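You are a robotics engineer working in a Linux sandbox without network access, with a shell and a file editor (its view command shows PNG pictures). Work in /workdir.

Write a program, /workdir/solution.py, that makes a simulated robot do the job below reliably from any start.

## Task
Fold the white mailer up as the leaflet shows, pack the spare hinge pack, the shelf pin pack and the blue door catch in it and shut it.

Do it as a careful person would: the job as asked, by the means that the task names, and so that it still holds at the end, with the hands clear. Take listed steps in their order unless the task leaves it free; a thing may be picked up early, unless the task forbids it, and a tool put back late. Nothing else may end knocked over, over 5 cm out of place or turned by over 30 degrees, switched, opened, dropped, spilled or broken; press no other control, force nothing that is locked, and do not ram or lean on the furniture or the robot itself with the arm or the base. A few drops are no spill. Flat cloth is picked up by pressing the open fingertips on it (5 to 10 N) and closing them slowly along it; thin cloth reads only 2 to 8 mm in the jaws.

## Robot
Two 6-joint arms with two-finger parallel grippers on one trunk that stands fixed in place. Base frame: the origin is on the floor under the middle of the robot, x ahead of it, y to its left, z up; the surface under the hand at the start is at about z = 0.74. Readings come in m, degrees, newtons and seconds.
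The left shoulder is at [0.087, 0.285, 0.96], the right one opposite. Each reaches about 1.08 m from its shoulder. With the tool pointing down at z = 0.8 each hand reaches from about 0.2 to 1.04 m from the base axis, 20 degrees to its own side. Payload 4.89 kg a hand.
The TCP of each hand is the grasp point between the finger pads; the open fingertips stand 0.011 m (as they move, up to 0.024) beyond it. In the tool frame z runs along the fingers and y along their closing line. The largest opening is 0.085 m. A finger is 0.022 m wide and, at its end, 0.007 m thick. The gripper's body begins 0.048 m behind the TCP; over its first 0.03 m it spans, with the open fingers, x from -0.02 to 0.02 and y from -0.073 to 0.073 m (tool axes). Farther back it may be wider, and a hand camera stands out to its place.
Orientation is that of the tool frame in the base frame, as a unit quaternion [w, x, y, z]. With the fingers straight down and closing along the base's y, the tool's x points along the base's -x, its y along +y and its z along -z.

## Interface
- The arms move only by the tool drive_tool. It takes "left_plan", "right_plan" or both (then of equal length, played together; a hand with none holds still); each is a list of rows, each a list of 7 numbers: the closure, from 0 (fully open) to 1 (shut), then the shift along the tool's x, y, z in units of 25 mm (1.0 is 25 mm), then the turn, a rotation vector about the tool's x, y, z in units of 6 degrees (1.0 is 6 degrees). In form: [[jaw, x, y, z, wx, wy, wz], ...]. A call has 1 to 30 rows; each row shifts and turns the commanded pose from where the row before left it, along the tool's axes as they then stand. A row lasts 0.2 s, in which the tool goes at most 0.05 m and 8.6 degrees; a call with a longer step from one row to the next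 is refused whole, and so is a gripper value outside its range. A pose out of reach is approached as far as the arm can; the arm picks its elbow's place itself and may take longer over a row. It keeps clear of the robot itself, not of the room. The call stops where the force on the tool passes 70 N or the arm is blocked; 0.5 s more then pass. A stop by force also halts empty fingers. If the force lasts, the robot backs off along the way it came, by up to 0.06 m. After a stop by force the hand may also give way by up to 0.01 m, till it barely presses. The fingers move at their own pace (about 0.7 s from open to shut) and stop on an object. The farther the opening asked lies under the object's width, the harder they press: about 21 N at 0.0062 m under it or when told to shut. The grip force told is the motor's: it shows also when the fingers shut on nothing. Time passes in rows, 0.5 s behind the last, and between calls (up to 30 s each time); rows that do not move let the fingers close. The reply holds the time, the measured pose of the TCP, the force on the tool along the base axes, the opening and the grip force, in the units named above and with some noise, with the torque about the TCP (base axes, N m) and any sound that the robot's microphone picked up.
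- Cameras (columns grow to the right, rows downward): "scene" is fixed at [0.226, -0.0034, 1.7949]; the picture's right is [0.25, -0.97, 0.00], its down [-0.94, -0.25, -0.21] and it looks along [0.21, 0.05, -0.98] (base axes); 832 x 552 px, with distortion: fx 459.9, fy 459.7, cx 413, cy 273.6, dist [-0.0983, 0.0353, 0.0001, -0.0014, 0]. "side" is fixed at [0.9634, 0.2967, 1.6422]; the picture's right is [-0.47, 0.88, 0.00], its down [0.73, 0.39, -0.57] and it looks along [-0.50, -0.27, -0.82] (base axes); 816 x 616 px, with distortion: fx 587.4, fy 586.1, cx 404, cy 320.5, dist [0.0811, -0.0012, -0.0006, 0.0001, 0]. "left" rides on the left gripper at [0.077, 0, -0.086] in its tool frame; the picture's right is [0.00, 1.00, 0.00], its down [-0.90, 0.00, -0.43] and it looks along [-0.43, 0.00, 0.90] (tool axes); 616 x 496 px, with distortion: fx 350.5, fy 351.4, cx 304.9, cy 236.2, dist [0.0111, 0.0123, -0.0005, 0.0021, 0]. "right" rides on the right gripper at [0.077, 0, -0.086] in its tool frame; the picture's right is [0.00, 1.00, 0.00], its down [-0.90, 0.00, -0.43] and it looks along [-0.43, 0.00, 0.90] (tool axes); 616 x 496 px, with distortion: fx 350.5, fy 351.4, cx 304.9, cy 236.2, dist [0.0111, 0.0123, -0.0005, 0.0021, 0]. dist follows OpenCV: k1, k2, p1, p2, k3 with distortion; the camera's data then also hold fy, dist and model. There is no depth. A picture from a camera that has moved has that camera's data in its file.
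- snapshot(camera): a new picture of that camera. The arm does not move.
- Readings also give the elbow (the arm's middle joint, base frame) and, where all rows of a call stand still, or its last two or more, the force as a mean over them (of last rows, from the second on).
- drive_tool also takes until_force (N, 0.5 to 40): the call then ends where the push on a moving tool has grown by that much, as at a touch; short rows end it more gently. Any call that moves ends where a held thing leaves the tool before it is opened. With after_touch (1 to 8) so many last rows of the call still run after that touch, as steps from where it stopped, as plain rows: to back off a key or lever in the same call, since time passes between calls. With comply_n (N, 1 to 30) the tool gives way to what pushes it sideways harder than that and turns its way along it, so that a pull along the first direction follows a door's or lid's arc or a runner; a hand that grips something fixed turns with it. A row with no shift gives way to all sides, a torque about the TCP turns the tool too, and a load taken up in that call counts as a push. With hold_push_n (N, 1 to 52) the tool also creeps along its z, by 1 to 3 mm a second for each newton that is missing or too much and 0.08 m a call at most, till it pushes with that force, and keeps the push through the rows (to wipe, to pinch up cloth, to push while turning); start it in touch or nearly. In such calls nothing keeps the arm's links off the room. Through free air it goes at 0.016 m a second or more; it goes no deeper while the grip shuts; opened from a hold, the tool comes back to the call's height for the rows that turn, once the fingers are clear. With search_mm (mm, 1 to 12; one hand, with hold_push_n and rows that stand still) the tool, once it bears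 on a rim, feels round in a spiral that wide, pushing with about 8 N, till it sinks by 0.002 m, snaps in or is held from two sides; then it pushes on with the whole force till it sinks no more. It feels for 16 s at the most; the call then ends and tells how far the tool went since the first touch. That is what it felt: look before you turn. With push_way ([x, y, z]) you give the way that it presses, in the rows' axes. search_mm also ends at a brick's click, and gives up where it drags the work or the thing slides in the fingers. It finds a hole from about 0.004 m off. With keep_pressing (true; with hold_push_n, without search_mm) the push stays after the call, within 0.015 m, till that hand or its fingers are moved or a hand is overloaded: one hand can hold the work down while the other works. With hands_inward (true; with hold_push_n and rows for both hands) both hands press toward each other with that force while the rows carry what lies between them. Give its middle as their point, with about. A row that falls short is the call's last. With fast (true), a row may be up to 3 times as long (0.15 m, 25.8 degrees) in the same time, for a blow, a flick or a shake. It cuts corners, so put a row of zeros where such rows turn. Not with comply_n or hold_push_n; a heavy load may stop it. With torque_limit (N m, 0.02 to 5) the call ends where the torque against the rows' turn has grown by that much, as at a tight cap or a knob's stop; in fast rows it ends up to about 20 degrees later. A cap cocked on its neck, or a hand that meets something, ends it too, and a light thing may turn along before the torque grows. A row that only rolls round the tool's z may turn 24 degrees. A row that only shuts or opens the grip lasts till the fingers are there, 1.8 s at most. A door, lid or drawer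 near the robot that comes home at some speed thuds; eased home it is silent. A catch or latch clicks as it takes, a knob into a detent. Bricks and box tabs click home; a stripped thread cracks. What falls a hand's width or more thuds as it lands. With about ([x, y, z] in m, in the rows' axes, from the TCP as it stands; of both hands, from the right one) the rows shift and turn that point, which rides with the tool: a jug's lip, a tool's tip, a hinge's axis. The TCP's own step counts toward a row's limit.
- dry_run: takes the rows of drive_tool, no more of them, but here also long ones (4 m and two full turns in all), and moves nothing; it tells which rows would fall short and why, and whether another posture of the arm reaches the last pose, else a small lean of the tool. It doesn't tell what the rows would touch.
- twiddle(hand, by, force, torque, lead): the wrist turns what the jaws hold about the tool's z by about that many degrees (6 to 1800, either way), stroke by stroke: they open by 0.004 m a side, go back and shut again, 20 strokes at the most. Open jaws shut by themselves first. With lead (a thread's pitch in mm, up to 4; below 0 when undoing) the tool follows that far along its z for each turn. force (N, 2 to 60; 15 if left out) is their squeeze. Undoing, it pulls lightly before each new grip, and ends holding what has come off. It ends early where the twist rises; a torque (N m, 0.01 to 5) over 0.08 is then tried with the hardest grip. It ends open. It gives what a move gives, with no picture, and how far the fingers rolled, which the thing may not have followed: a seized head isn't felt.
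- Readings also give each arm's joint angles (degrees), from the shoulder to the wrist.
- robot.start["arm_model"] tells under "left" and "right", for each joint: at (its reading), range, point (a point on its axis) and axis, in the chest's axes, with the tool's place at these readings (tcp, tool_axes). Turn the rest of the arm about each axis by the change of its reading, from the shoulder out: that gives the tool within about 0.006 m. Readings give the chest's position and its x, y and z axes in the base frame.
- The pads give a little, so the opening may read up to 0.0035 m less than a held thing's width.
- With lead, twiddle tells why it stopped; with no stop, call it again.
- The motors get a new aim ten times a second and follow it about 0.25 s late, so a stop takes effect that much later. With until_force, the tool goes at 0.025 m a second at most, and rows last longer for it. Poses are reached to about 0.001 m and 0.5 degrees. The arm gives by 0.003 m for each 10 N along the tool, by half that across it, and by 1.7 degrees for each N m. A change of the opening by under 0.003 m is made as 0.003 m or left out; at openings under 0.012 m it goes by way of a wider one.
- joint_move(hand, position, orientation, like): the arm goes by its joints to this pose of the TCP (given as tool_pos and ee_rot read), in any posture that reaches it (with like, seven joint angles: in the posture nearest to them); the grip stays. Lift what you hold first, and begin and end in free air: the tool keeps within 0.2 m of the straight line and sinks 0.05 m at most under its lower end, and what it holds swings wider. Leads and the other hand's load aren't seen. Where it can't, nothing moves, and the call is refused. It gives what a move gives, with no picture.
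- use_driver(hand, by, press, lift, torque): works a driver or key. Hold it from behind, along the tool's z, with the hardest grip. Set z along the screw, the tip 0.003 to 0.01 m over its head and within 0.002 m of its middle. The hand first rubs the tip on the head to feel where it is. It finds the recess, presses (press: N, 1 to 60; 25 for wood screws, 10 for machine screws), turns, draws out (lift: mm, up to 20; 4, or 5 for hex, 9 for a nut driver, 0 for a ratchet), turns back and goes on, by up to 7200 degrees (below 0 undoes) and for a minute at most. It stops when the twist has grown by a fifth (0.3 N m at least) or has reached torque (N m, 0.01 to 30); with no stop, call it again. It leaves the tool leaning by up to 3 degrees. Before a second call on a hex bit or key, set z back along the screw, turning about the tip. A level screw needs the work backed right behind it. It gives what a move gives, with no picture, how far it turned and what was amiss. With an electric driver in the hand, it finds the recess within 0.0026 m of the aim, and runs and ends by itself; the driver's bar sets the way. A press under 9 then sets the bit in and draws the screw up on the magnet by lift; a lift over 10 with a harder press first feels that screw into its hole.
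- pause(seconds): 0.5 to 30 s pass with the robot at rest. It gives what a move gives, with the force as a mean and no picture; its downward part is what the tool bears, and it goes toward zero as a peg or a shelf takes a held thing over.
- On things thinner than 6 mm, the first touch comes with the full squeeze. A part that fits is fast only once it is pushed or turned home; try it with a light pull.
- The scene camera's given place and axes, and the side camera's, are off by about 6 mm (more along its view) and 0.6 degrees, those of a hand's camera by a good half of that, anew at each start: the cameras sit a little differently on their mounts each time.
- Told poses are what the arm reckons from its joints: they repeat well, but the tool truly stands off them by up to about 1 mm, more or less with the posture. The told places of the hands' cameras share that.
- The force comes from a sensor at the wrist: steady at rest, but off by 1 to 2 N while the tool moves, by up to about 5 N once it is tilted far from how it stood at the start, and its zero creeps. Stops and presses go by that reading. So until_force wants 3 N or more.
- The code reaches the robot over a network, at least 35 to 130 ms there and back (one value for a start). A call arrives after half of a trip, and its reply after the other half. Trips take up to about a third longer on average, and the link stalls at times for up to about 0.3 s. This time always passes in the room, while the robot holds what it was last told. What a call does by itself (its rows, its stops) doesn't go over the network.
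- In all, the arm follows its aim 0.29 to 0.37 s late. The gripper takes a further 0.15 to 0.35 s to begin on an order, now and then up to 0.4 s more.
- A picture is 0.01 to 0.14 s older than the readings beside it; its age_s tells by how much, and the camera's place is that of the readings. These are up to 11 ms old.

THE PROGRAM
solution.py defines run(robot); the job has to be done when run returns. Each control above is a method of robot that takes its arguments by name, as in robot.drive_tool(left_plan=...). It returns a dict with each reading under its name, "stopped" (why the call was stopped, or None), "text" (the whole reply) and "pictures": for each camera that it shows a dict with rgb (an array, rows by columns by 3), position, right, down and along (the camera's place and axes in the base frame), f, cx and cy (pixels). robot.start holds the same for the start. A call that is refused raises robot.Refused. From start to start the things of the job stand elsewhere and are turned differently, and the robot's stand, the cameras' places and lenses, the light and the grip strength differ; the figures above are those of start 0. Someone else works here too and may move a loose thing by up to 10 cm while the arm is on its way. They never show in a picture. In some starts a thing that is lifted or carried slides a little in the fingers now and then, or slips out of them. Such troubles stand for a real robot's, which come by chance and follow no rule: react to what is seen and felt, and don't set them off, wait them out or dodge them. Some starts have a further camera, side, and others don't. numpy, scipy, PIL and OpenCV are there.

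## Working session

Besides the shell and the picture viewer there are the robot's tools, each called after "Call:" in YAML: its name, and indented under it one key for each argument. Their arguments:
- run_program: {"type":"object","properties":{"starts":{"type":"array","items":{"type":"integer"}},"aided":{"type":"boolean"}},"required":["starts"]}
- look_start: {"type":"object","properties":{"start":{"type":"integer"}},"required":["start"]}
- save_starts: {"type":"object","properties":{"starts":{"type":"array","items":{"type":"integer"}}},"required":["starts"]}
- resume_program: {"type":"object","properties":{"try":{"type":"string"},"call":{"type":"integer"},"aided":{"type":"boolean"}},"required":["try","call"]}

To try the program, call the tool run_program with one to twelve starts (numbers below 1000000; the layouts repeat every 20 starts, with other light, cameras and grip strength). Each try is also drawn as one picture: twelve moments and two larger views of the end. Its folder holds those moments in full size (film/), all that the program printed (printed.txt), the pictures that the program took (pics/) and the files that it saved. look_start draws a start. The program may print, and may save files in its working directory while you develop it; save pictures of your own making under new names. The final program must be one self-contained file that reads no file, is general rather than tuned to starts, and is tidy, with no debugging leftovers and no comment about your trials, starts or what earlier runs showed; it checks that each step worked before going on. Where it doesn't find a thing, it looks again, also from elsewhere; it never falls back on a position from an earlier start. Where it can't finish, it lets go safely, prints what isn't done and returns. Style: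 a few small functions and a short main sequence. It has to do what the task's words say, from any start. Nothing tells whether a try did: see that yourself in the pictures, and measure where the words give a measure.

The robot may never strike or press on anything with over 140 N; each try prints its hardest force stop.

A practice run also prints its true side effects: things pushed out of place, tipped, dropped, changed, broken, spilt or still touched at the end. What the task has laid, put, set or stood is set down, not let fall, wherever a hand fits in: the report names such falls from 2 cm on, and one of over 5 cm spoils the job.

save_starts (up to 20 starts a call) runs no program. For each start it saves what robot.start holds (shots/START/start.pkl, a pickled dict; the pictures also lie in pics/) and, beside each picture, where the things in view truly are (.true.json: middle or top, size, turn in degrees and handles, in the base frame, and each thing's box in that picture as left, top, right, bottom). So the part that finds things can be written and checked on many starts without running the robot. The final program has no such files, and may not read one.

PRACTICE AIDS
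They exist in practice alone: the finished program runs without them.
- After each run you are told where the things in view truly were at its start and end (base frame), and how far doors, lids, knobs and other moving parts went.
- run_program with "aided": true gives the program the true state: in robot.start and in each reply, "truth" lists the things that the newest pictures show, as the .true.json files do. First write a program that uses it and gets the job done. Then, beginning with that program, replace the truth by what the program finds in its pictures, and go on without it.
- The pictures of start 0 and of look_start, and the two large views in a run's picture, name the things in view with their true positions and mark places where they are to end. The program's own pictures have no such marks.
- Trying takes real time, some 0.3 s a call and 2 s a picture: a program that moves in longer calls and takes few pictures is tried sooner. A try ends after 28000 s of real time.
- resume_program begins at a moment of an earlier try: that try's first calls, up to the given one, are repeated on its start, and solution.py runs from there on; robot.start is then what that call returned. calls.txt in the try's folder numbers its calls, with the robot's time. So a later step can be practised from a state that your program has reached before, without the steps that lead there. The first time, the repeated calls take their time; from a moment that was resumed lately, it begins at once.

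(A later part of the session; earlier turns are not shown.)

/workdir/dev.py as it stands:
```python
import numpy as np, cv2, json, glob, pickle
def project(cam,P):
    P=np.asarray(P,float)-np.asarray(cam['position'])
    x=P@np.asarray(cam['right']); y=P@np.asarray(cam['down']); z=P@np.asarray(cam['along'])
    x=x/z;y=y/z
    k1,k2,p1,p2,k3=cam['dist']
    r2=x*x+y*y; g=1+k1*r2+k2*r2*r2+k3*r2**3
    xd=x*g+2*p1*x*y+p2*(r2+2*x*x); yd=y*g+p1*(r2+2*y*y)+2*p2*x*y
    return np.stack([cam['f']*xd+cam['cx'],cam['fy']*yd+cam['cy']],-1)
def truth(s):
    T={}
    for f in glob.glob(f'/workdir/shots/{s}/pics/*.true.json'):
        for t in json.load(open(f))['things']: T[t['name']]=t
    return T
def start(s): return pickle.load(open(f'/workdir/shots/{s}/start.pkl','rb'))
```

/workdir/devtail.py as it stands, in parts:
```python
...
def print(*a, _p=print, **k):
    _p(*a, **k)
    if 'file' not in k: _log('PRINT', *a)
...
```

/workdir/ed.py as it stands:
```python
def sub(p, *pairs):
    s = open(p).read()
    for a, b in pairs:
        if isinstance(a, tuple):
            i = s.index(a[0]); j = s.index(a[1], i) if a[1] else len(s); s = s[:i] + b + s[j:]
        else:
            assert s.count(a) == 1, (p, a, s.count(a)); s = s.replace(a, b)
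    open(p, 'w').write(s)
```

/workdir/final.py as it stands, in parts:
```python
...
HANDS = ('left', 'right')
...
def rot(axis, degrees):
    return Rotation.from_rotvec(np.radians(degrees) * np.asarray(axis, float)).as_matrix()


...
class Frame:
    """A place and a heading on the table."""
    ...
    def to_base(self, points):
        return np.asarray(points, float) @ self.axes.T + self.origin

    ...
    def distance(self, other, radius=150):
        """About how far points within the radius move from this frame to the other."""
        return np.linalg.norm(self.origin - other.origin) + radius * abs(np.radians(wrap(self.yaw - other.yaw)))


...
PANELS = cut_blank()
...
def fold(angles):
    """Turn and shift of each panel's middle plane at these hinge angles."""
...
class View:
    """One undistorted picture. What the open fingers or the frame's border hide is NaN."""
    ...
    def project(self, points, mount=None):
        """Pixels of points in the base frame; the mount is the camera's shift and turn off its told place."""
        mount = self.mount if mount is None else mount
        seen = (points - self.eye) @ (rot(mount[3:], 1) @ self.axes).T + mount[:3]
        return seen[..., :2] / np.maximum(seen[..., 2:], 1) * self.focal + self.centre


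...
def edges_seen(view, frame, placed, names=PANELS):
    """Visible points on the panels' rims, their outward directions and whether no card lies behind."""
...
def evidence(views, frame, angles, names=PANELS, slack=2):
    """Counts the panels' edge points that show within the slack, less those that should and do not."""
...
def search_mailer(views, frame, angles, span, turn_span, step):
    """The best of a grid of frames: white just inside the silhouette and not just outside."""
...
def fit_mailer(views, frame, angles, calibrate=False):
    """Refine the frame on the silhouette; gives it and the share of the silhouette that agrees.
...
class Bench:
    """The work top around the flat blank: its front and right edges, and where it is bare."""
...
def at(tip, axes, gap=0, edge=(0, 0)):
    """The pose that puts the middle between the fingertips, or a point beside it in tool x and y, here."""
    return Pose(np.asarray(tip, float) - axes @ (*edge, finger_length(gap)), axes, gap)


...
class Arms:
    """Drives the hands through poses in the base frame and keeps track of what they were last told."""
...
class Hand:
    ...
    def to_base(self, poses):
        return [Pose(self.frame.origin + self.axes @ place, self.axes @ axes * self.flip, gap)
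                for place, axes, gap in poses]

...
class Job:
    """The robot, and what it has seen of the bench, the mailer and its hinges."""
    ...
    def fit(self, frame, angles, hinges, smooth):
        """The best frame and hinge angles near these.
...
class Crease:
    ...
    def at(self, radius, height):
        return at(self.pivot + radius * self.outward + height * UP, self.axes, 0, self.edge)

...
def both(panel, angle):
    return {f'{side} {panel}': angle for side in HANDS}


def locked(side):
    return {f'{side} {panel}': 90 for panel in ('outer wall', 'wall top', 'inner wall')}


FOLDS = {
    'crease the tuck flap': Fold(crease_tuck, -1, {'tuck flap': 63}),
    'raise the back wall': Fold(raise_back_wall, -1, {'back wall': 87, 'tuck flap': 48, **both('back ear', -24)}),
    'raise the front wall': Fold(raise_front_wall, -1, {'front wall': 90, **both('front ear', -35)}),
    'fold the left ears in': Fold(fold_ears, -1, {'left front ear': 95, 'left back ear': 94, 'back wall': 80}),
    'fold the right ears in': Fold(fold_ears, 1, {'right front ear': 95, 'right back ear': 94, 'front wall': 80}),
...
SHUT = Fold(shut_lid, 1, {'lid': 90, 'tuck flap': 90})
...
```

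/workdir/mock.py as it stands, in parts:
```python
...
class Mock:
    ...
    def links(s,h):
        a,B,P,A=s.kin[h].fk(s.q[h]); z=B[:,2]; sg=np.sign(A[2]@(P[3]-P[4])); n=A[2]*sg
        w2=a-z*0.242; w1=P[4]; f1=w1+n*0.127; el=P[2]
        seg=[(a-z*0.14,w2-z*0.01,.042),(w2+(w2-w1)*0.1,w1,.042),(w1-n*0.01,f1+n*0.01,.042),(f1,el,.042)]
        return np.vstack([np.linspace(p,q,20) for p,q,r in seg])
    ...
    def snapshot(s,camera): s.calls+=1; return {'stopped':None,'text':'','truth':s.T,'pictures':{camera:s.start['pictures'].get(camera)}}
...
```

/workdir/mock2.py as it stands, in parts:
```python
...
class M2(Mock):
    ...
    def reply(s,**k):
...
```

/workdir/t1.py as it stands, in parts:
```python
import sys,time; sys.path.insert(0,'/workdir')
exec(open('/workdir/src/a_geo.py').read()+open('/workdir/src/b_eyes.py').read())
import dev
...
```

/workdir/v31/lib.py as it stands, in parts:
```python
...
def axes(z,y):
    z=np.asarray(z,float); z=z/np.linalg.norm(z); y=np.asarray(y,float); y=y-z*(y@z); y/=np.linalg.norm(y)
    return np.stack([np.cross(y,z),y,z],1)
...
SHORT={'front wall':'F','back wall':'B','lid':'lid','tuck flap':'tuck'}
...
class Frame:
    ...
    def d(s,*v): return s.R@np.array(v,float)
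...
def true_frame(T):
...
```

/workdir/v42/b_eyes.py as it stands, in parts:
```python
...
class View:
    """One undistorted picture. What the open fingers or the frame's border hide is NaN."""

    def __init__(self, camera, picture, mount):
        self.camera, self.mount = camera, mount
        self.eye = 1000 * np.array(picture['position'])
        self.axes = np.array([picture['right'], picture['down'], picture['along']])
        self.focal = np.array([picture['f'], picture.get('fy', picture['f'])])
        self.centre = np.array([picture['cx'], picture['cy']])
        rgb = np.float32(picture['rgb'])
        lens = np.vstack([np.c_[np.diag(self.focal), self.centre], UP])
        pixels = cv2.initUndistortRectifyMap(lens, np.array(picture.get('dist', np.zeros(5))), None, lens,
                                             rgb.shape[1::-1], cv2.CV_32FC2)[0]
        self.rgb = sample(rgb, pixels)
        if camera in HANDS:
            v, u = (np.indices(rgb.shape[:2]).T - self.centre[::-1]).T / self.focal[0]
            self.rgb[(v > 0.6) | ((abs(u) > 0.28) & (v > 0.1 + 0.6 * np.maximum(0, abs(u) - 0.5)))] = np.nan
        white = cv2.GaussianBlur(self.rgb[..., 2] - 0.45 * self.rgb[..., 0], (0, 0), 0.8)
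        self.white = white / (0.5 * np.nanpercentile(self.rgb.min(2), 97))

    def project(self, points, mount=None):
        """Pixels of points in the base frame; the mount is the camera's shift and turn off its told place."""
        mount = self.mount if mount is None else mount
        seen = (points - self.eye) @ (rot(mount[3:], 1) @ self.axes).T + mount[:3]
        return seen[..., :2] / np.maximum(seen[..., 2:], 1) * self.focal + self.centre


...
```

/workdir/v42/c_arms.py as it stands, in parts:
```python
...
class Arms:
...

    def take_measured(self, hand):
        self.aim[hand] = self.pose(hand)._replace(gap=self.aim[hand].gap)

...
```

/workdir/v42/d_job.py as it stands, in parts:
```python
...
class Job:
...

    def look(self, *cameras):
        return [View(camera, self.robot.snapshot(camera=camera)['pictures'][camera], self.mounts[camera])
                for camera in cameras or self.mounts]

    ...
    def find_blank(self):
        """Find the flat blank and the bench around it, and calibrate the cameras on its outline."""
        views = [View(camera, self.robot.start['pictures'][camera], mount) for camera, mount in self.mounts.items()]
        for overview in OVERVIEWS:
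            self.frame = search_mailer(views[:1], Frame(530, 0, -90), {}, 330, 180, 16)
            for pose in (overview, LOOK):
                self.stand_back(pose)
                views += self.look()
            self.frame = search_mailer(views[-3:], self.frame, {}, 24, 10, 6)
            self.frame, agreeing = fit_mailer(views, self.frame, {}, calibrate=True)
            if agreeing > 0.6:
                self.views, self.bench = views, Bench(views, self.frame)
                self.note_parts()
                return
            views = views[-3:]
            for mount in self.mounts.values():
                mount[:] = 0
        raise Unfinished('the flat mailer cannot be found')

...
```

View /workdir/pics/a.png

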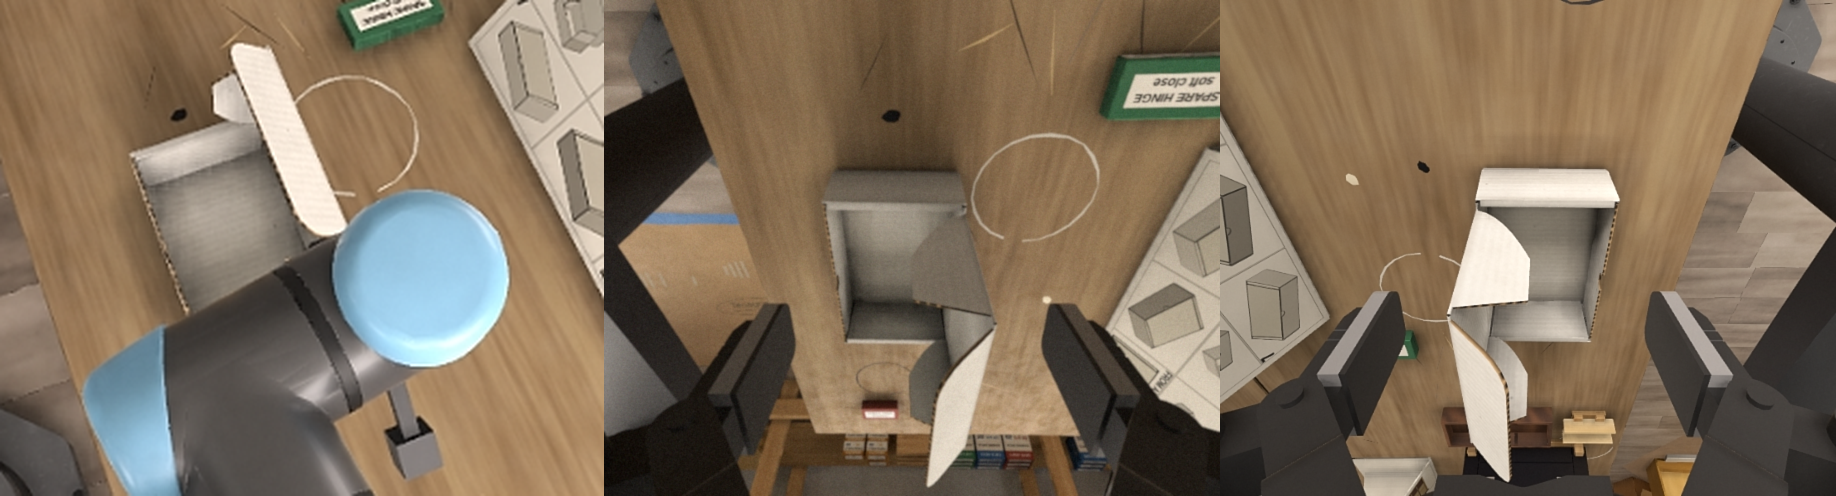

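```bash
cd /workdir && cat > rp.py <<'E'
"""offline access to a try's pictures"""
import sys,os,json,glob,re
from final import *
def pics(run):
    out=[]
    for f in sorted(glob.glob(f'runs/{run}/pics/*.json')):
        if 'true' in f: continue
        n,c=os.path.basename(f)[:-5].split('_'); out.append((int(n),c,f))
    return sorted(out)
def load(f):
    p=json.load(open(f)); p['rgb']=cv2.imread(f[:-5]+'.png')[...,::-1]; return p
def triples(run):
    P=[p for p in pics(run) if p[1]!='side']; out=[]
    for i in range(len(P)-2):
        t=P[i:i+3]
        if sorted(x[1] for x in t)==['left','right','scene'] and t[2][0]-t[0][0]<=3 and (t[0][1]=='scene' or t[0][0]==0): out.append(t)
    return out
class R:
    pass
def job_for(run):
    job=Job.__new__(Job); job.mounts={c:np.zeros(6) for c in ('scene',*HANDS)}; job.angles=dict.fromkeys(PANELS,0.0); job.places={}; job.tries=0
    T=triples(run); V=lambda t:[View(c,load(f),job.mounts[c]) for n,c,f in sorted(t,key=lambda x:x[1]!='scene')]
    first=[p for p in pics(run) if p[0]==0 and p[1]!='side']
    if not first: first=[]
    T=[t for t in T if t[0][0]>0]
    views=V(first)+V(T[0])+V(T[1])
    job.frame=search_mailer(views[:1],Frame(530,0,-90),{},330,180,16); job.frame=search_mailer(views[-3:],job.frame,{},24,10,6)
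    job.frame,a=fit_mailer(views,job.frame,{},True); job.views=views; job.V=V; job.T=T; job.bench=Bench(views,job.frame)
    return job
def draw(views,frame,angles,path):
    ims=[]
    for v in views:
        im=np.nan_to_num(v.rgb).astype(np.uint8).copy(); e=edges_seen(v,frame,fold(angles)); px=v.project(frame.to_base(e.points))
        c=np.nanmedian(px,0).astype(int); im=cv2.resize(im,None,fx=2,fy=2,interpolation=cv2.INTER_CUBIC)
        for p,fr in zip(px,e.free): cv2.circle(im,tuple((2*p+0.5).round().astype(int).tolist()),1,(255,0,0) if fr else (0,0,255),-1)
        im=np.pad(im,((340,340),(250,250),(0,0))); ims.append(im[2*c[1]:2*c[1]+680,2*c[0]:2*c[0]+500])
    cv2.imwrite(path,np.hstack(ims)[...,::-1])
E
cat > t12.py <<'E'
from rp import *
job=job_for('042_start2014'); print(job.frame.x,job.frame.y,job.frame.yaw,[t[0][0] for t in job.T])
A={**job.angles,'tuck flap':48,'back wall':89,'front wall':90,**locked('left'),**locked('right'),**both('front ear',95),**both('back ear',94),'left lid wing':95}
for t in job.T[-7:]:
    job.views=job.V(t); F=Frame(522,20,-91)
    for g in (0,95):
        f=job.fit(F,{**A,'right lid wing':g},['back wall','front wall','lid','tuck flap','right lid wing'],True)
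        print(t[0][0],g,round(f.evidence),round(f.agreeing,2),{k:f.angles[k] for k in ('lid','tuck flap','right lid wing')})
    print([ (a,[round(evidence([v],f.frame,{**f.angles,'right lid wing':a},['right lid wing'],4)) for v in job.views]) for a in range(55,125,6)])
draw(job.views,f.frame,f.angles,'pics/a.png')
E
OMP_NUM_THREADS=1 python3 t12.py
```

```text
483.52818531429074 -80.82981021932122 -55.0164678186373 [2, 6, 25, 31, 40, 46, 53, 76, 102, 108, 115, 138, 160, 181, 217, 250, 266, 282, 298, 313, 328, 344, 359]
266 0 407 0.58 {'lid': np.float64(-1.0), 'tuck flap': np.float64(48.0), 'right lid wing': np.float64(2.0)}
266 95 408 0.59 {'lid': np.float64(-1.0), 'tuck flap': np.float64(50.0), 'right lid wing': np.float64(2.0)}
[(55, [-8, -6, -5]), (61, [-12, -4, -8]), (67, [-15, -3, -10]), (73, [-16, -3, -13]), (79, [-16, -3, -13]), (85, [-17, -4, -13]), (91, [-18, -4, -11]), (97, [-18, -3, -10]), (103, [-19, -4, -10]), (109, [-16, -4, -9]), (115, [-12, -3, -8]), (121, [-10, -3, -7])]
282 0 366 0.57 {'lid': np.float64(-1.0), 'tuck flap': np.float64(49.0), 'right lid wing': np.float64(36.0)}
282 95 391 0.59 {'lid': np.float64(-1.0), 'tuck flap': np.float64(50.0), 'right lid wing': np.float64(11.0)}
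[(55, [-7, -5, 11]), (61, [-10, -4, 9]), (67, [-14, -3, 10]), (73, [-16, -2, 12]), (79, [-16, -1, 17]), (85, [-16, -2, 23]), (91, [-18, -2, 24]), (97, [-18, 0, 24]), (103, [-18, -1, 24]), (109, [-17, 0, 19]), (115, [-13, -1, 15]), (121, [-10, -1, 9])]
298 0 372 0.58 {'lid': np.float64(-1.0), 'tuck flap': np.float64(49.0), 'right lid wing': np.float64(38.0)}
298 95 371 0.58 {'lid': np.float64(-1.0), 'tuck flap': np.float64(50.0), 'right lid wing': np.float64(38.0)}
[(55, [-13, -6, 10]), (61, [-14, -4, 9]), (67, [-14, -3, 9]), (73, [-15, -3, 9]), (79, [-17, -2, 12]), (85, [-18, -2, 16]), (91, [-18, -3, 24]), (97, [-20, -3, 24]), (103, [-19, -2, 24]), (109, [-18, -2, 24]), (115, [-14, -2, 18]), (121, [-12, -5, 10])]
313 0 368 0.56 {'lid': np.float64(-1.0), 'tuck flap': np.float64(49.0), 'right lid wing': np.float64(41.0)}
313 95 368 0.56 {'lid': np.float64(-1.0), 'tuck flap': np.float64(50.0), 'right lid wing': np.float64(41.0)}
[(55, [-7, -6, 12]), (61, [-11, -4, 9]), (67, [-15, -3, 9]), (73, [-16, -2, 10]), (79, [-16, -1, 10]), (85, [-18, -2, 14]), (91, [-19, -3, 22]), (97, [-19, -4, 24]), (103, [-18, -3, 24]), (109, [-14, -2, 24]), (115, [-8, -2, 19]), (121, [-9, -5, 11])]
328 0 374 0.56 {'lid': np.float64(-1.0), 'tuck flap': np.float64(49.0), 'right lid wing': np.float64(41.0)}
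328 95 393 0.57 {'lid': np.float64(-1.0), 'tuck flap': np.float64(49.0), 'right lid wing': np.float64(11.0)}
[(55, [-11, -5, 12]), (61, [-14, -4, 10]), (67, [-16, -2, 9]), (73, [-16, -2, 9]), (79, [-16, -2, 11]), (85, [-18, -2, 14]), (91, [-19, -4, 22]), (97, [-18, -4, 24]), (103, [-19, -4, 24]), (109, [-16, -3, 24]), (115, [-12, -3, 19]), (121, [-11, -5, 11])]
344 0 366 0.56 {'lid': np.float64(-1.0), 'tuck flap': np.float64(50.0), 'right lid wing': np.float64(37.0)}
344 95 366 0.56 {'lid': np.float64(-1.0), 'tuck flap': np.float64(50.0), 'right lid wing': np.float64(37.0)}
[(55, [-13, -6, 11]), (61, [-14, -4, 10]), (67, [-13, -3, 9]), (73, [-15, -2, 9]), (79, [-17, -2, 10]), (85, [-18, -3, 14]), (91, [-19, -3, 21]), (97, [-19, -4, 24]), (103, [-19, -3, 24]), (109, [-18, -3, 24]), (115, [-15, -3, 19]), (121, [-12, -5, 11])]
359 0 367 0.52 {'lid': np.float64(-1.0), 'tuck flap': np.float64(48.0), 'right lid wing': np.float64(39.0)}
359 95 391 0.54 {'lid': np.float64(-1.0), 'tuck flap': np.float64(50.0), 'right lid wing': np.float64(11.0)}
[(55, [-12, -6, 12]), (61, [-15, -4, 9]), (67, [-17, -3, 9]), (73, [-16, -2, 9]), (79, [-18, -2, 10]), (85, [-18, -2, 14]), (91, [-19, -4, 21]), (97, [-20, -4, 24]), (103, [-20, -3, 24]), (109, [-15, -3, 24]), (115, [-12, -3, 20]), (121, [-10, -4, 14])]
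```

```bash
cd /workdir && grep -n "def links" -A14 mock.py; grep -n "class Kin" -A25 *.py | head -50; python3 - <<'E'
import pickle,glob,pprint
s=pickle.load(open(sorted(glob.glob('/workdir/shots/*/start.pkl'))[0],'rb')); print([k for k in s]); pprint.pprint(s['arm_model']['right'],width=160); print(s['right_joint angles'],s['right_elbow'],s['chest position'],s['chest axes'], [k for k in s['arm_model']])
E
```

```text
65:    def links(s,h):
66-        a,B,P,A=s.kin[h].fk(s.q[h]); z=B[:,2]; sg=np.sign(A[2]@(P[3]-P[4])); n=A[2]*sg
67-        w2=a-z*0.242; w1=P[4]; f1=w1+n*0.127; el=P[2]
68-        seg=[(a-z*0.14,w2-z*0.01,.042),(w2+(w2-w1)*0.1,w1,.042),(w1-n*0.01,f1+n*0.01,.042),(f1,el,.042)]
69-        return np.vstack([np.linspace(p,q,20) for p,q,r in seg])
70-    def gaps(s):
71-        import geo
72-        from scipy.spatial import cKDTree
73-        H={h:geo.hand_points(*s.P[h],s.w[h]) for h in s.kin}; out=[]
74-        A={h:np.vstack(list(v.values())) for h,v in H.items()}; L={h:s.links(h) for h in s.kin}
75-        if np.linalg.norm(s.P['left'][0]-s.P['right'][0])<0.4:
76-            T=cKDTree(A['left']); out.append(min((('hands',T.query(Q,distance_upper_bound=0.03)[0].min()*1000,n) for n,Q in H['right'].items()),key=lambda t:t[1]))
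77-        out.append(('arms',(cKDTree(L['left']).query(L['right'])[0].min()-0.09)*1000,''))
78-        for h,o in (('left','right'),('right','left')):
79-            out.append(('arms hand',(cKDTree(L[h]).query(A[o][::5])[0].min()-0.055)*1000,h))
mock.py:7:class Kin:
mock.py-8-    def __init__(s,m,chest):
mock.py-9-        k=[0,1,3,4,5,6]; s.at=np.array(m['at'])[k]; s.rng=np.array(m['range'])[k]; s.pt=np.array(m['point'])[k]+chest; s.ax=np.array(m['axis'])[k]
mock.py-10-        s.ax/=np.linalg.norm(s.ax,axis=1)[:,None]; s.tcp=np.array(m['tcp'])+chest; s.R=Rot.from_matrix(np.array(m['tool_axes']).T).as_matrix()
mock.py-11-    def fk(s,q):
mock.py-12-        R=np.eye(3);t=np.zeros(3);P=[];A=[]
mock.py-13-        Rs=Rot.from_rotvec(s.ax*np.radians(q-s.at)[:,None]).as_matrix()
mock.py-14-        for i in range(6):
mock.py-15-            P.append(R@s.pt[i]+t);A.append(R@s.ax[i]); t=t+R@(s.pt[i]-Rs[i]@s.pt[i]);R=R@Rs[i]
mock.py-16-        return R@s.tcp+t,R@s.R,np.array(P),np.array(A)
mock.py-17-    def ik(s,p,R,q):
mock.py-18-        q=q.copy()
mock.py-19-        for it in range(25):
mock.py-20-            a,B,P,A=s.fk(q); e=np.r_[p-a,0.3*Rot.from_matrix(R@B.T).as_rotvec()]
mock.py-21-            if np.linalg.norm(e)<2e-5: break
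mock.py-22-            J=np.vstack([np.cross(A,a-P).T,0.3*A.T]); d=np.linalg.solve(J.T@J+1e-6*np.eye(6),J.T@e)
mock.py-23-            q+=np.degrees(d*min(1,0.4/np.abs(d).max()))
mock.py-24-        return q,np.linalg.norm(e)
mock.py-25-class Refused(Exception): pass
mock.py-26-class Mock:
mock.py-27-    Refused=Refused
mock.py-28-    def __init__(s,n):
mock.py-29-        s.start=dev.start(n); s.T=list(dev.truth(n).values()); s.start['truth']=s.T; s.t=0; s.calls=0; s.dir={}
mock.py-30-        s.kin={h:Kin(s.start['arm_model'][h],np.array(s.start['chest position'])) for h in ('left','right')}
mock.py-31-        s.q={h:k.at.copy() for h,k in s.kin.items()}; s.P={h:(np.array(s.start[h+'_tool_pos']),quat2R(s.start[h+'_ee_rot'])) for h in s.kin}; s.w={h:0.085 for h in s.kin}
mock.py-32-    def reply(s,**k):
['stopped', 'text', 'clock', 'left_tool_pos', 'left_ee_rot', 'left_contact_force', 'left_moment', 'left_gripper_width', 'left_grasp_force', 'left_joint angles', 'left_elbow', 'right_tool_pos', 'right_ee_rot', 'right_contact_force', 'right_moment', 'right_gripper_width', 'right_grasp_force', 'right_joint angles', 'right_elbow', 'chest position', 'chest axes', 'pictures', 'arm_model']
{'at': [5.38, 15.2, 0.0, 84.15, 99.34, 90.0, 5.38],
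 'axis': [[0.0, 0.0, 1.0],
          [-0.0938, 0.9956, 0.0],
          [0.0, 0.0, 0.0],
          [-0.0938, 0.9956, 0.0],
          [0.0938, -0.9956, 0.0],
          [-0.9956, -0.0938, 0.0002],
          [-0.0002, 0.0, -1.0]],
 'point': [[0.06, -0.42, 0.0],
           [0.0471, -0.2826, 0.0],
           [0.0471, -0.2826, 0.0],
           [0.1703, -0.4026, 0.4101],
           [0.5554, -0.3663, 0.3465],
           [0.5435, -0.2399, 0.3465],
           [0.643, -0.2305, 0.2465]],
 'range': [[-170.0, 170.0], [-95.0, 112.0], [0.0, 0.0], [2.0, 164.0], [-66.0, 273.0], [-170.0, 170.0], [-175.0, 175.0]],
 'slides': [False, False, False, False, False, False, False],
 'tcp': [0.643, -0.2305, 0.1044],
 'tool_axes': [[-1.0, 0.0, 0.0002], [0.0, 1.0, 0.0], [-0.0002, 0.0, -1.0]]}
[5.4, 15.2, 0.0, 84.1, 99.3, 90.0, 5.4] [0.1701, -0.4031, 1.3699] [0.0001, 0.0001, 0.9599] [[1.0, 0.0, 0.0], [0.0, 1.0, 0.0], [0.0, 0.0, 1.0]] ['left', 'right']
```

```bash
cd /workdir && python3 - <<'E'
from ed import sub
sub('src/b_eyes.py',
 ('''    """One undistorted picture. What the open fingers or the frame's border hide is NaN."""

    def __init__(self, camera, picture, mount):''','''    """One undistorted picture. What the open fingers, the arms or the frame's border hide is NaN."""

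    def __init__(self, camera, picture, mount, arms):'''),
 ('''        self.white = white / (0.5 * np.nanpercentile(self.rgb.min(2), 97))
''','''        self.white = white / (0.5 * np.nanpercentile(self.rgb.min(2), 97))
        if camera not in HANDS:
            hidden = np.zeros(white.shape, np.uint8)
            for point in arms:
                radius = 62 * self.focal[0] / max(100, (point - self.eye) @ self.axes[2])
                cv2.circle(hidden, np.int32(self.project(point)).tolist(), int(radius), 1, -1)
            self.white[hidden > 0] = np.nan
'''))
sub('src/c_arms.py',
 ('''    def take_measured(self, hand):''','''    def links(self):
        """Points along the middle of both arms."""
        chains = []
        for hand in HANDS:
            model, pose, joints = self.robot.start['arm_model'][hand], self.pose(hand), []
            turn, shift = np.transpose(self.reply['chest axes']), np.array(self.reply['chest position'])
            changes = np.subtract(self.reply[hand + '_joint angles'], model['at'])
            for point, axis, change in zip(model['point'], model['axis'], changes):
                joints.append(1000 * (turn @ point + shift))
                turn, shift = turn @ rot(axis, change), shift + turn @ (point - rot(axis, change) @ point)
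            corners = joints[2:6] + [pose.place - back * pose.axes[:, 2] for back in (270, 40)]
            chains += [np.linspace(a, b, 16) for a, b in zip(corners, corners[1:])]
        return np.vstack(chains)

    def take_measured(self, hand):'''))
sub('src/d_job.py',
 ('''        return [View(camera, self.robot.snapshot(camera=camera)['pictures'][camera], self.mounts[camera])
                for camera in cameras or self.mounts]''','''        return [self.view(camera, self.robot.snapshot(camera=camera)) for camera in cameras or self.mounts]'''),
 ('''    def look(self, *cameras):''','''    def view(self, camera, reply):
        return View(camera, reply['pictures'][camera], self.mounts[camera], self.arms.links())

    def look(self, *cameras):'''),
 ("views = [View(camera, self.robot.start['pictures'][camera], mount) for camera, mount in self.mounts.items()]","views = [self.view(camera, self.robot.start) for camera in self.mounts]"))
E
./build; cat lk.py | head -30; python3 - <<'E'
import pickle,glob
for f in sorted(glob.glob('/workdir/shots/*/start.pkl'),key=lambda f:int(f.split('/')[3])):
    n=int(f.split('/')[3])
    if n%20 in (0,14,3): s=pickle.load(open(f,'rb')); print(n,s['chest position'],s['chest axes'][0],s['arm_model']['right']['point'][0],s['pictures']['scene']['position'])
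E
```

```text
1303 solution.py
"""dev: load looks.pkl"""
import pickle, cv2, numpy as np, sys
def load(run):
    out = []
    with open(f'/workdir/runs/{run}/looks.pkl', 'rb') as f:
        while True:
            try: d = pickle.load(f)
            except EOFError: break
            d['picture']['rgb'] = cv2.imdecode(d['picture']['rgb'], 1); out.append(d)
    return out
def sheet(ims, cols, path, w=None):
    h = max(i.shape[0] for i in ims); W = max(i.shape[1] for i in ims); rows = -(-len(ims) // cols)
    S = np.zeros((rows * h, cols * W, 3), np.uint8)
    for k, i in enumerate(ims): S[k // cols * h:k // cols * h + i.shape[0], k % cols * W:k % cols * W + i.shape[1]] = i
    if w: S = cv2.resize(S, (w, int(S.shape[0] * w / S.shape[1])), interpolation=cv2.INTER_AREA)
    cv2.imwrite(path, S[..., ::-1])
if __name__ == '__main__':
    L = load(sys.argv[1])
    if len(sys.argv) == 2: print(' '.join(f"{d['n']}{d['camera'][0]}" for d in L))
    else:
        ims = []
        for n in sys.argv[2:]:
            d = [d for d in L if d['n'] == int(n)][0]; im = d['picture']['rgb']
            ims.append(im[30:526, 110:726] if d['camera'] == 'scene' else im)
        sheet(ims, 3, '/workdir/pics/lk.png', 1500 if len(ims) > 2 else None)
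0 [0.0001, 0.0001, 0.9599] [1.0, 0.0, 0.0] [0.06, -0.42, 0.0] [ 0.226  -0.0034  1.7949]
3 [-0.0, -0.0, 0.96] [1.0, 0.0004, 0.0] [0.06, -0.42, 0.0] [ 0.1821 -0.1298  1.7866]
14 [0.0, 0.0001, 0.9598] [1.0, 0.0004, 0.0] [0.06, -0.42, 0.0] [ 0.2964 -0.1275  1.7564]
120 [-0.0001, 0.0001, 0.9598] [1.0, 0.0, 0.0] [0.06, -0.42, 0.0] [0.0965 0.1377 1.756 ]
123 [-0.0, 0.0, 0.96] [1.0, 0.0, 0.0] [0.06, -0.42, 0.0] [0.0412 0.0655 2.1046]
134 [0.0, 0.0001, 0.96] [1.0, 0.0004, 0.0] [0.06, -0.42, 0.0] [ 0.2862 -0.2823  1.7275]
240 [-0.0, 0.0002, 0.9599] [1.0, 0.0, 0.0] [0.06, -0.42, 0.0] [0.3017 0.0399 1.8146]
243 [0.0001, 0.0001, 0.9598] [1.0, 0.0004, 0.0] [0.06, -0.42, 0.0] [0.2316 0.0398 1.8042]
254 [0.0001, -0.0001, 0.9601] [1.0, 0.0004, 0.0] [0.06, -0.42, 0.0] [ 0.2995 -0.3129  1.7247]
```

```bash
cd /workdir && cat > armsim.py <<'E'
import os; os.environ['MOCK']='1'
import numpy as np, dev, mock, final
from scipy.spatial.transform import Rotation
S0=dev.start(0)
CAM=np.array([[0,1,0],[-0.9026,0,-0.4305],[-0.4305,0,0.9026]])
def links_for(pics):
    """pics: {'left':picture,'right':picture} -> points along the arms"""
    r=dict(S0)
    for h,p in pics.items():
        C=np.array([p['right'],p['down'],p['along']]); R=Rotation.from_matrix(C.T@CAM).as_matrix(); pos=np.array(p['position'])-R@(0.077,0,-0.086)
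        k=mock.Kin(S0['arm_model'][h],np.array(S0['chest position'])); q=k.at.copy(); a,B,_,_=k.fk(q); rv=Rotation.from_matrix(B.T@R).as_rotvec()
        for t in np.linspace(0,1,7)[1:]: q,e=k.ik(a+t*(pos-a),B@Rotation.from_rotvec(t*rv).as_matrix(),q)
        x,y,z,w=Rotation.from_matrix(R).as_quat(); r[h+'_ee_rot']=[w,x,y,z]; r[h+'_tool_pos']=pos; r[h+'_joint angles']=np.insert(q,2,0)
    A=final.Arms.__new__(final.Arms); A.reply=r; A.robot=type('R',(),{'start':S0}); return A.links()
E
python3 - <<'E'
from ed import sub
sub('/workdir/rp.py',("V=lambda t:[View(c,load(f),job.mounts[c]) for n,c,f in","V=lambda t:[View(c,load(f),job.mounts[c],links_for({c:load(f) for n,c,f in t if c in HANDS})) for n,c,f in"),("from final import *","from final import *\nfrom armsim import links_for"))
E
cat >> t12.py <<'E'
v=job.views[0]; im=np.nan_to_num(v.rgb).copy(); im[np.isnan(v.white)]=im[np.isnan(v.white)]*0.6+(100,0,0); cv2.imwrite('pics/b.png',im[...,::-1])
E
OMP_NUM_THREADS=1 python3 t12.py | grep -v '^\[' | sed 's/np.float64//g'
```

```text
483.5292102577767 -80.82972396899785 -55.01657567662304 [2, 6, 25, 31, 40, 46, 53, 76, 102, 108, 115, 138, 160, 181, 217, 250, 266, 282, 298, 313, 328, 344, 359]
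266 0 443 0.75 {'lid': (-1.0), 'tuck flap': (48.0), 'right lid wing': (-1.0)}
266 95 443 0.75 {'lid': (-1.0), 'tuck flap': (48.0), 'right lid wing': (-1.0)}
282 0 450 0.73 {'lid': (-1.0), 'tuck flap': (50.0), 'right lid wing': (100.0)}
282 95 449 0.73 {'lid': (-1.0), 'tuck flap': (50.0), 'right lid wing': (99.0)}
298 0 453 0.74 {'lid': (-1.0), 'tuck flap': (48.0), 'right lid wing': (104.0)}
298 95 453 0.74 {'lid': (-1.0), 'tuck flap': (48.0), 'right lid wing': (104.0)}
313 0 448 0.72 {'lid': (-1.0), 'tuck flap': (50.0), 'right lid wing': (106.0)}
313 95 448 0.72 {'lid': (-1.0), 'tuck flap': (50.0), 'right lid wing': (106.0)}
328 0 449 0.71 {'lid': (-1.0), 'tuck flap': (49.0), 'right lid wing': (105.0)}
328 95 449 0.71 {'lid': (-1.0), 'tuck flap': (49.0), 'right lid wing': (105.0)}
344 0 447 0.74 {'lid': (-1.0), 'tuck flap': (50.0), 'right lid wing': (105.0)}
344 95 447 0.74 {'lid': (-1.0), 'tuck flap': (50.0), 'right lid wing': (105.0)}
359 0 447 0.67 {'lid': (-1.0), 'tuck flap': (48.0), 'right lid wing': (107.0)}
359 95 448 0.68 {'lid': (-1.0), 'tuck flap': (50.0), 'right lid wing': (107.0)}[ WARN:0@18.759] global loadsave.cpp:1063 imwrite_ Unsupported depth image for selected encoder is fallbacked to CV_8U.
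```

View /workdir/pics/b.png

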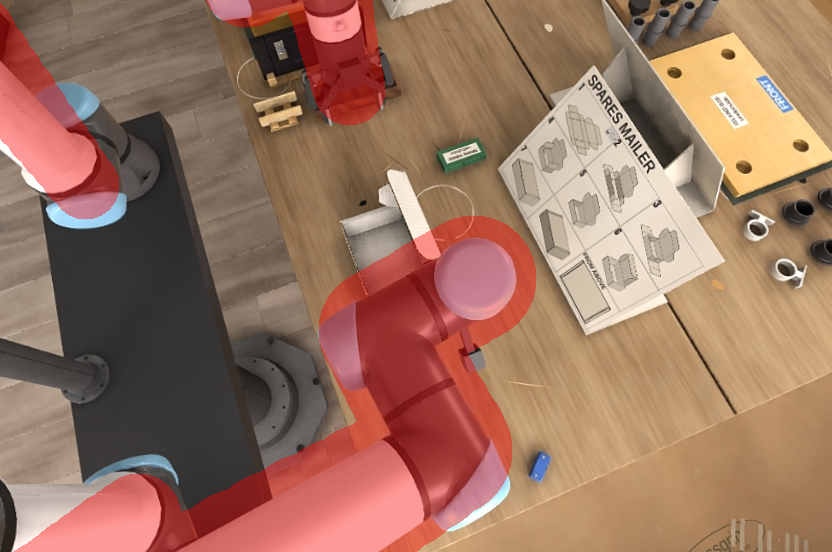

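```bash
cd /workdir && cat > t13.py <<'E'
import sys,glob,pickle
from final import *
import lk
from armsim import links_for
from lib import SHORT,true_frame
STEPS=list(FOLDS.values())+[SHUT]
def ok(A,angles): return all(A.get(n,0)>a-(9 if n=='lid' else 13) for n,a in angles.items() if a>50)
def one(run):
    L=[d for d in lk.load(run) if 'survey' in d['where']]; out=[]
    for i in range(0,len(L)-2,3):
        t=L[i:i+3]; assert [d['camera'] for d in t]==['scene','left','right']
        T=t[2]['truth']; A={k:T['white mailer '+k]['now'] for k in SHORT if 'white mailer '+k in T}; M=true_frame(T); G=Frame(M.o[0]*1e3,M.o[1]*1e3,M.yaw)
        before=t[0]['angles']; k=next((k for k,s in enumerate(STEPS) if not ok(before,s.angles) and not any(ok(before,z.angles) for z in STEPS[k+1:])),9); ex=STEPS[k].angles
        links=links_for({d['camera']:d['picture'] for d in t[1:]}); row=[]
        for arms in ([],links):
            job=Job.__new__(Job); job.frame=Frame(*t[0]['frame']); job.views=[View(d['camera'],d['picture'],d['mounts'][d['camera']].copy(),arms) for d in t]
            hinges=['back wall','front wall','lid','tuck flap',*ex]; truly=ok(A,ex)
            fits=[job.fit(job.frame,a,hinges,truly) for a in (before,{**before,**ex})]; b=max(fits,key=lambda f:f.evidence)
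            row.append((b.agreeing,b.frame.distance(G,100),ok(b.angles,ex)==truly,{SHORT[n]:(round(b.angles[n]),round(A[n])) for n in set(hinges) if n in A and abs(b.angles[n]-A[n])>9},round(fits[1].evidence-fits[0].evidence)))
        out.append((run,t[0]['n'],k,truly,row))
    return out
R=sorted(r.split('/')[-1] for r in glob.glob('runs/038_start*'))[int(sys.argv[1])::2]
pickle.dump([x for r in R for x in one(r)],open(f'/tmp/t13_{sys.argv[1]}.pkl','wb'))
E
export OMP_NUM_THREADS=1; python3 t13.py 0 > /tmp/o0.txt 2>&1 & python3 t13.py 1 > /tmp/o1.txt 2>&1; wait; cat /tmp/o0.txt /tmp/o1.txt
```

```text
Still running in the background as job /tmp/bash_jobs.1000/62ce023d8c5f (pid 10500).
```

```bash
cd /workdir && for s in 2019 2002 2016; do ls runs/042_start$s/pics | tail -8 | tr '\n' ' '; echo; done; python3 - <<'E'
from PIL import Image
import glob
ims=[]
for s in (2019,2002,2016):
    P=sorted(glob.glob(f'/workdir/runs/042_start{s}/pics/*_right.png'))
    L=sorted(glob.glob(f'/workdir/runs/042_start{s}/pics/*_left.png'))
    ims+=[Image.open(f).convert('RGB').crop((180,130,440,390)).resize((420,420),Image.LANCZOS) for f in (L[-2],L[-1],P[-1])]
S=Image.new('RGB',(1260,1260))
for k,i in enumerate(ims): S.paste(i,(k%3*420,k//3*420))
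S.save('/workdir/pics/a.png')
E
```

```text
374_right.json 374_right.png 388_scene.json 388_scene.png 389_left.json 389_left.png 390_right.json 390_right.png 
388_right.json 388_right.png 402_scene.json 402_scene.png 403_left.json 403_left.png 404_right.json 404_right.png 
361_right.json 361_right.png 375_scene.json 375_scene.png 376_left.json 376_left.png 377_right.json 377_right.png 
```

View /workdir/pics/a.png

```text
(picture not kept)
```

```bash
cd /workdir; cat /tmp/bash_jobs.1000/62ce023d8c5f/rc /tmp/bash_jobs.1000/62ce023d8c5f/stdout 2>&1; ls -la /tmp/t13_*; ps aux | grep t13 | head
```

```text
0
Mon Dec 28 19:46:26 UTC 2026
-rw-r--r-- 1 agent agent 12777 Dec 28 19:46 /tmp/t13_0.pkl
-rw-r--r-- 1 agent agent 13488 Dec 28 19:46 /tmp/t13_1.pkl
agent    10673  0.0  0.0   4320  2660 ?        S    20:02   0:00 grep t13
```

```bash
cd /workdir && for r in runs/038_start*; do echo "-- $r"; grep -E "shut_lid" $r/log.txt | tail -4 | cut -c1-130; done
```

```text
-- runs/038_start1001
[299] 610s shut_lid<attempt l
[300] 612s shut_lid<attempt rF-0,1,5 w81 lid=90 tuck=90
[301] 616s wait<shut_lid
[302] 618s shut_lid<attempt r w80
-- runs/038_start1003
[334] 703s shut_lid<attempt l
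[335] 704s shut_lid<attempt rF1,0,5 w81 lid=91 tuck=88
[336] 709s wait<shut_lid
[337] 711s shut_lid<attempt r w80
-- runs/038_start1004
[308] 616s shut_lid<attempt l
[309] 617s shut_lid<attempt rF-0,-0,4 w81 lid=91 tuck=89
[310] 622s wait<shut_lid
[311] 622s shut_lid<attempt r w81
-- runs/038_start1005
[301] 607s shut_lid<attempt l
[302] 608s shut_lid<attempt rF1,-0,3 w81 lid=90 tuck=90
[303] 612s wait<shut_lid
[304] 614s shut_lid<attempt r w80
-- runs/038_start1007
[373] 695s shut_lid<attempt l
[374] 696s shut_lid<attempt rF-0,1,6 w82 lid=89 tuck=90
[375] 701s wait<shut_lid
[376] 703s shut_lid<attempt r w81
-- runs/038_start1010
[314] 638s shut_lid<attempt l
[315] 639s shut_lid<attempt rF1,-1,5 w81 lid=89 tuck=90
[316] 644s wait<shut_lid
[317] 645s shut_lid<attempt r w80
-- runs/038_start1011
[319] 643s shut_lid<attempt l
[320] 644s shut_lid<attempt rF1,-0,4 w81 lid=92 tuck=88
[321] 649s wait<shut_lid
[322] 650s shut_lid<attempt r w81
-- runs/038_start1015
[358] 717s shut_lid<attempt r w80
[359] 719s shut_lid<attempt rF1,-0,3 w80
[360] 723s wait<shut_lid
[361] 724s shut_lid<attempt r w80
-- runs/038_start1017
[294] 591s shut_lid<attempt l
[295] 593s shut_lid<attempt rF2,1,4 w82 lid=87 tuck=92
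[296] 597s wait<shut_lid
[297] 599s shut_lid<attempt r w80
-- runs/038_start246
[353] 697s shut_lid<attempt l
[354] 698s shut_lid<attempt rF2,-0,3 w80 lid=91 tuck=88
[355] 702s wait<shut_lid
[356] 703s shut_lid<attempt r w80
-- runs/038_start254
-- runs/038_start9
[335] 676s shut_lid<attempt l
[336] 678s shut_lid<attempt rF1,-1,4 w81 lid=90 tuck=89
[337] 682s wait<shut_lid
[338] 683s shut_lid<attempt r w81
```

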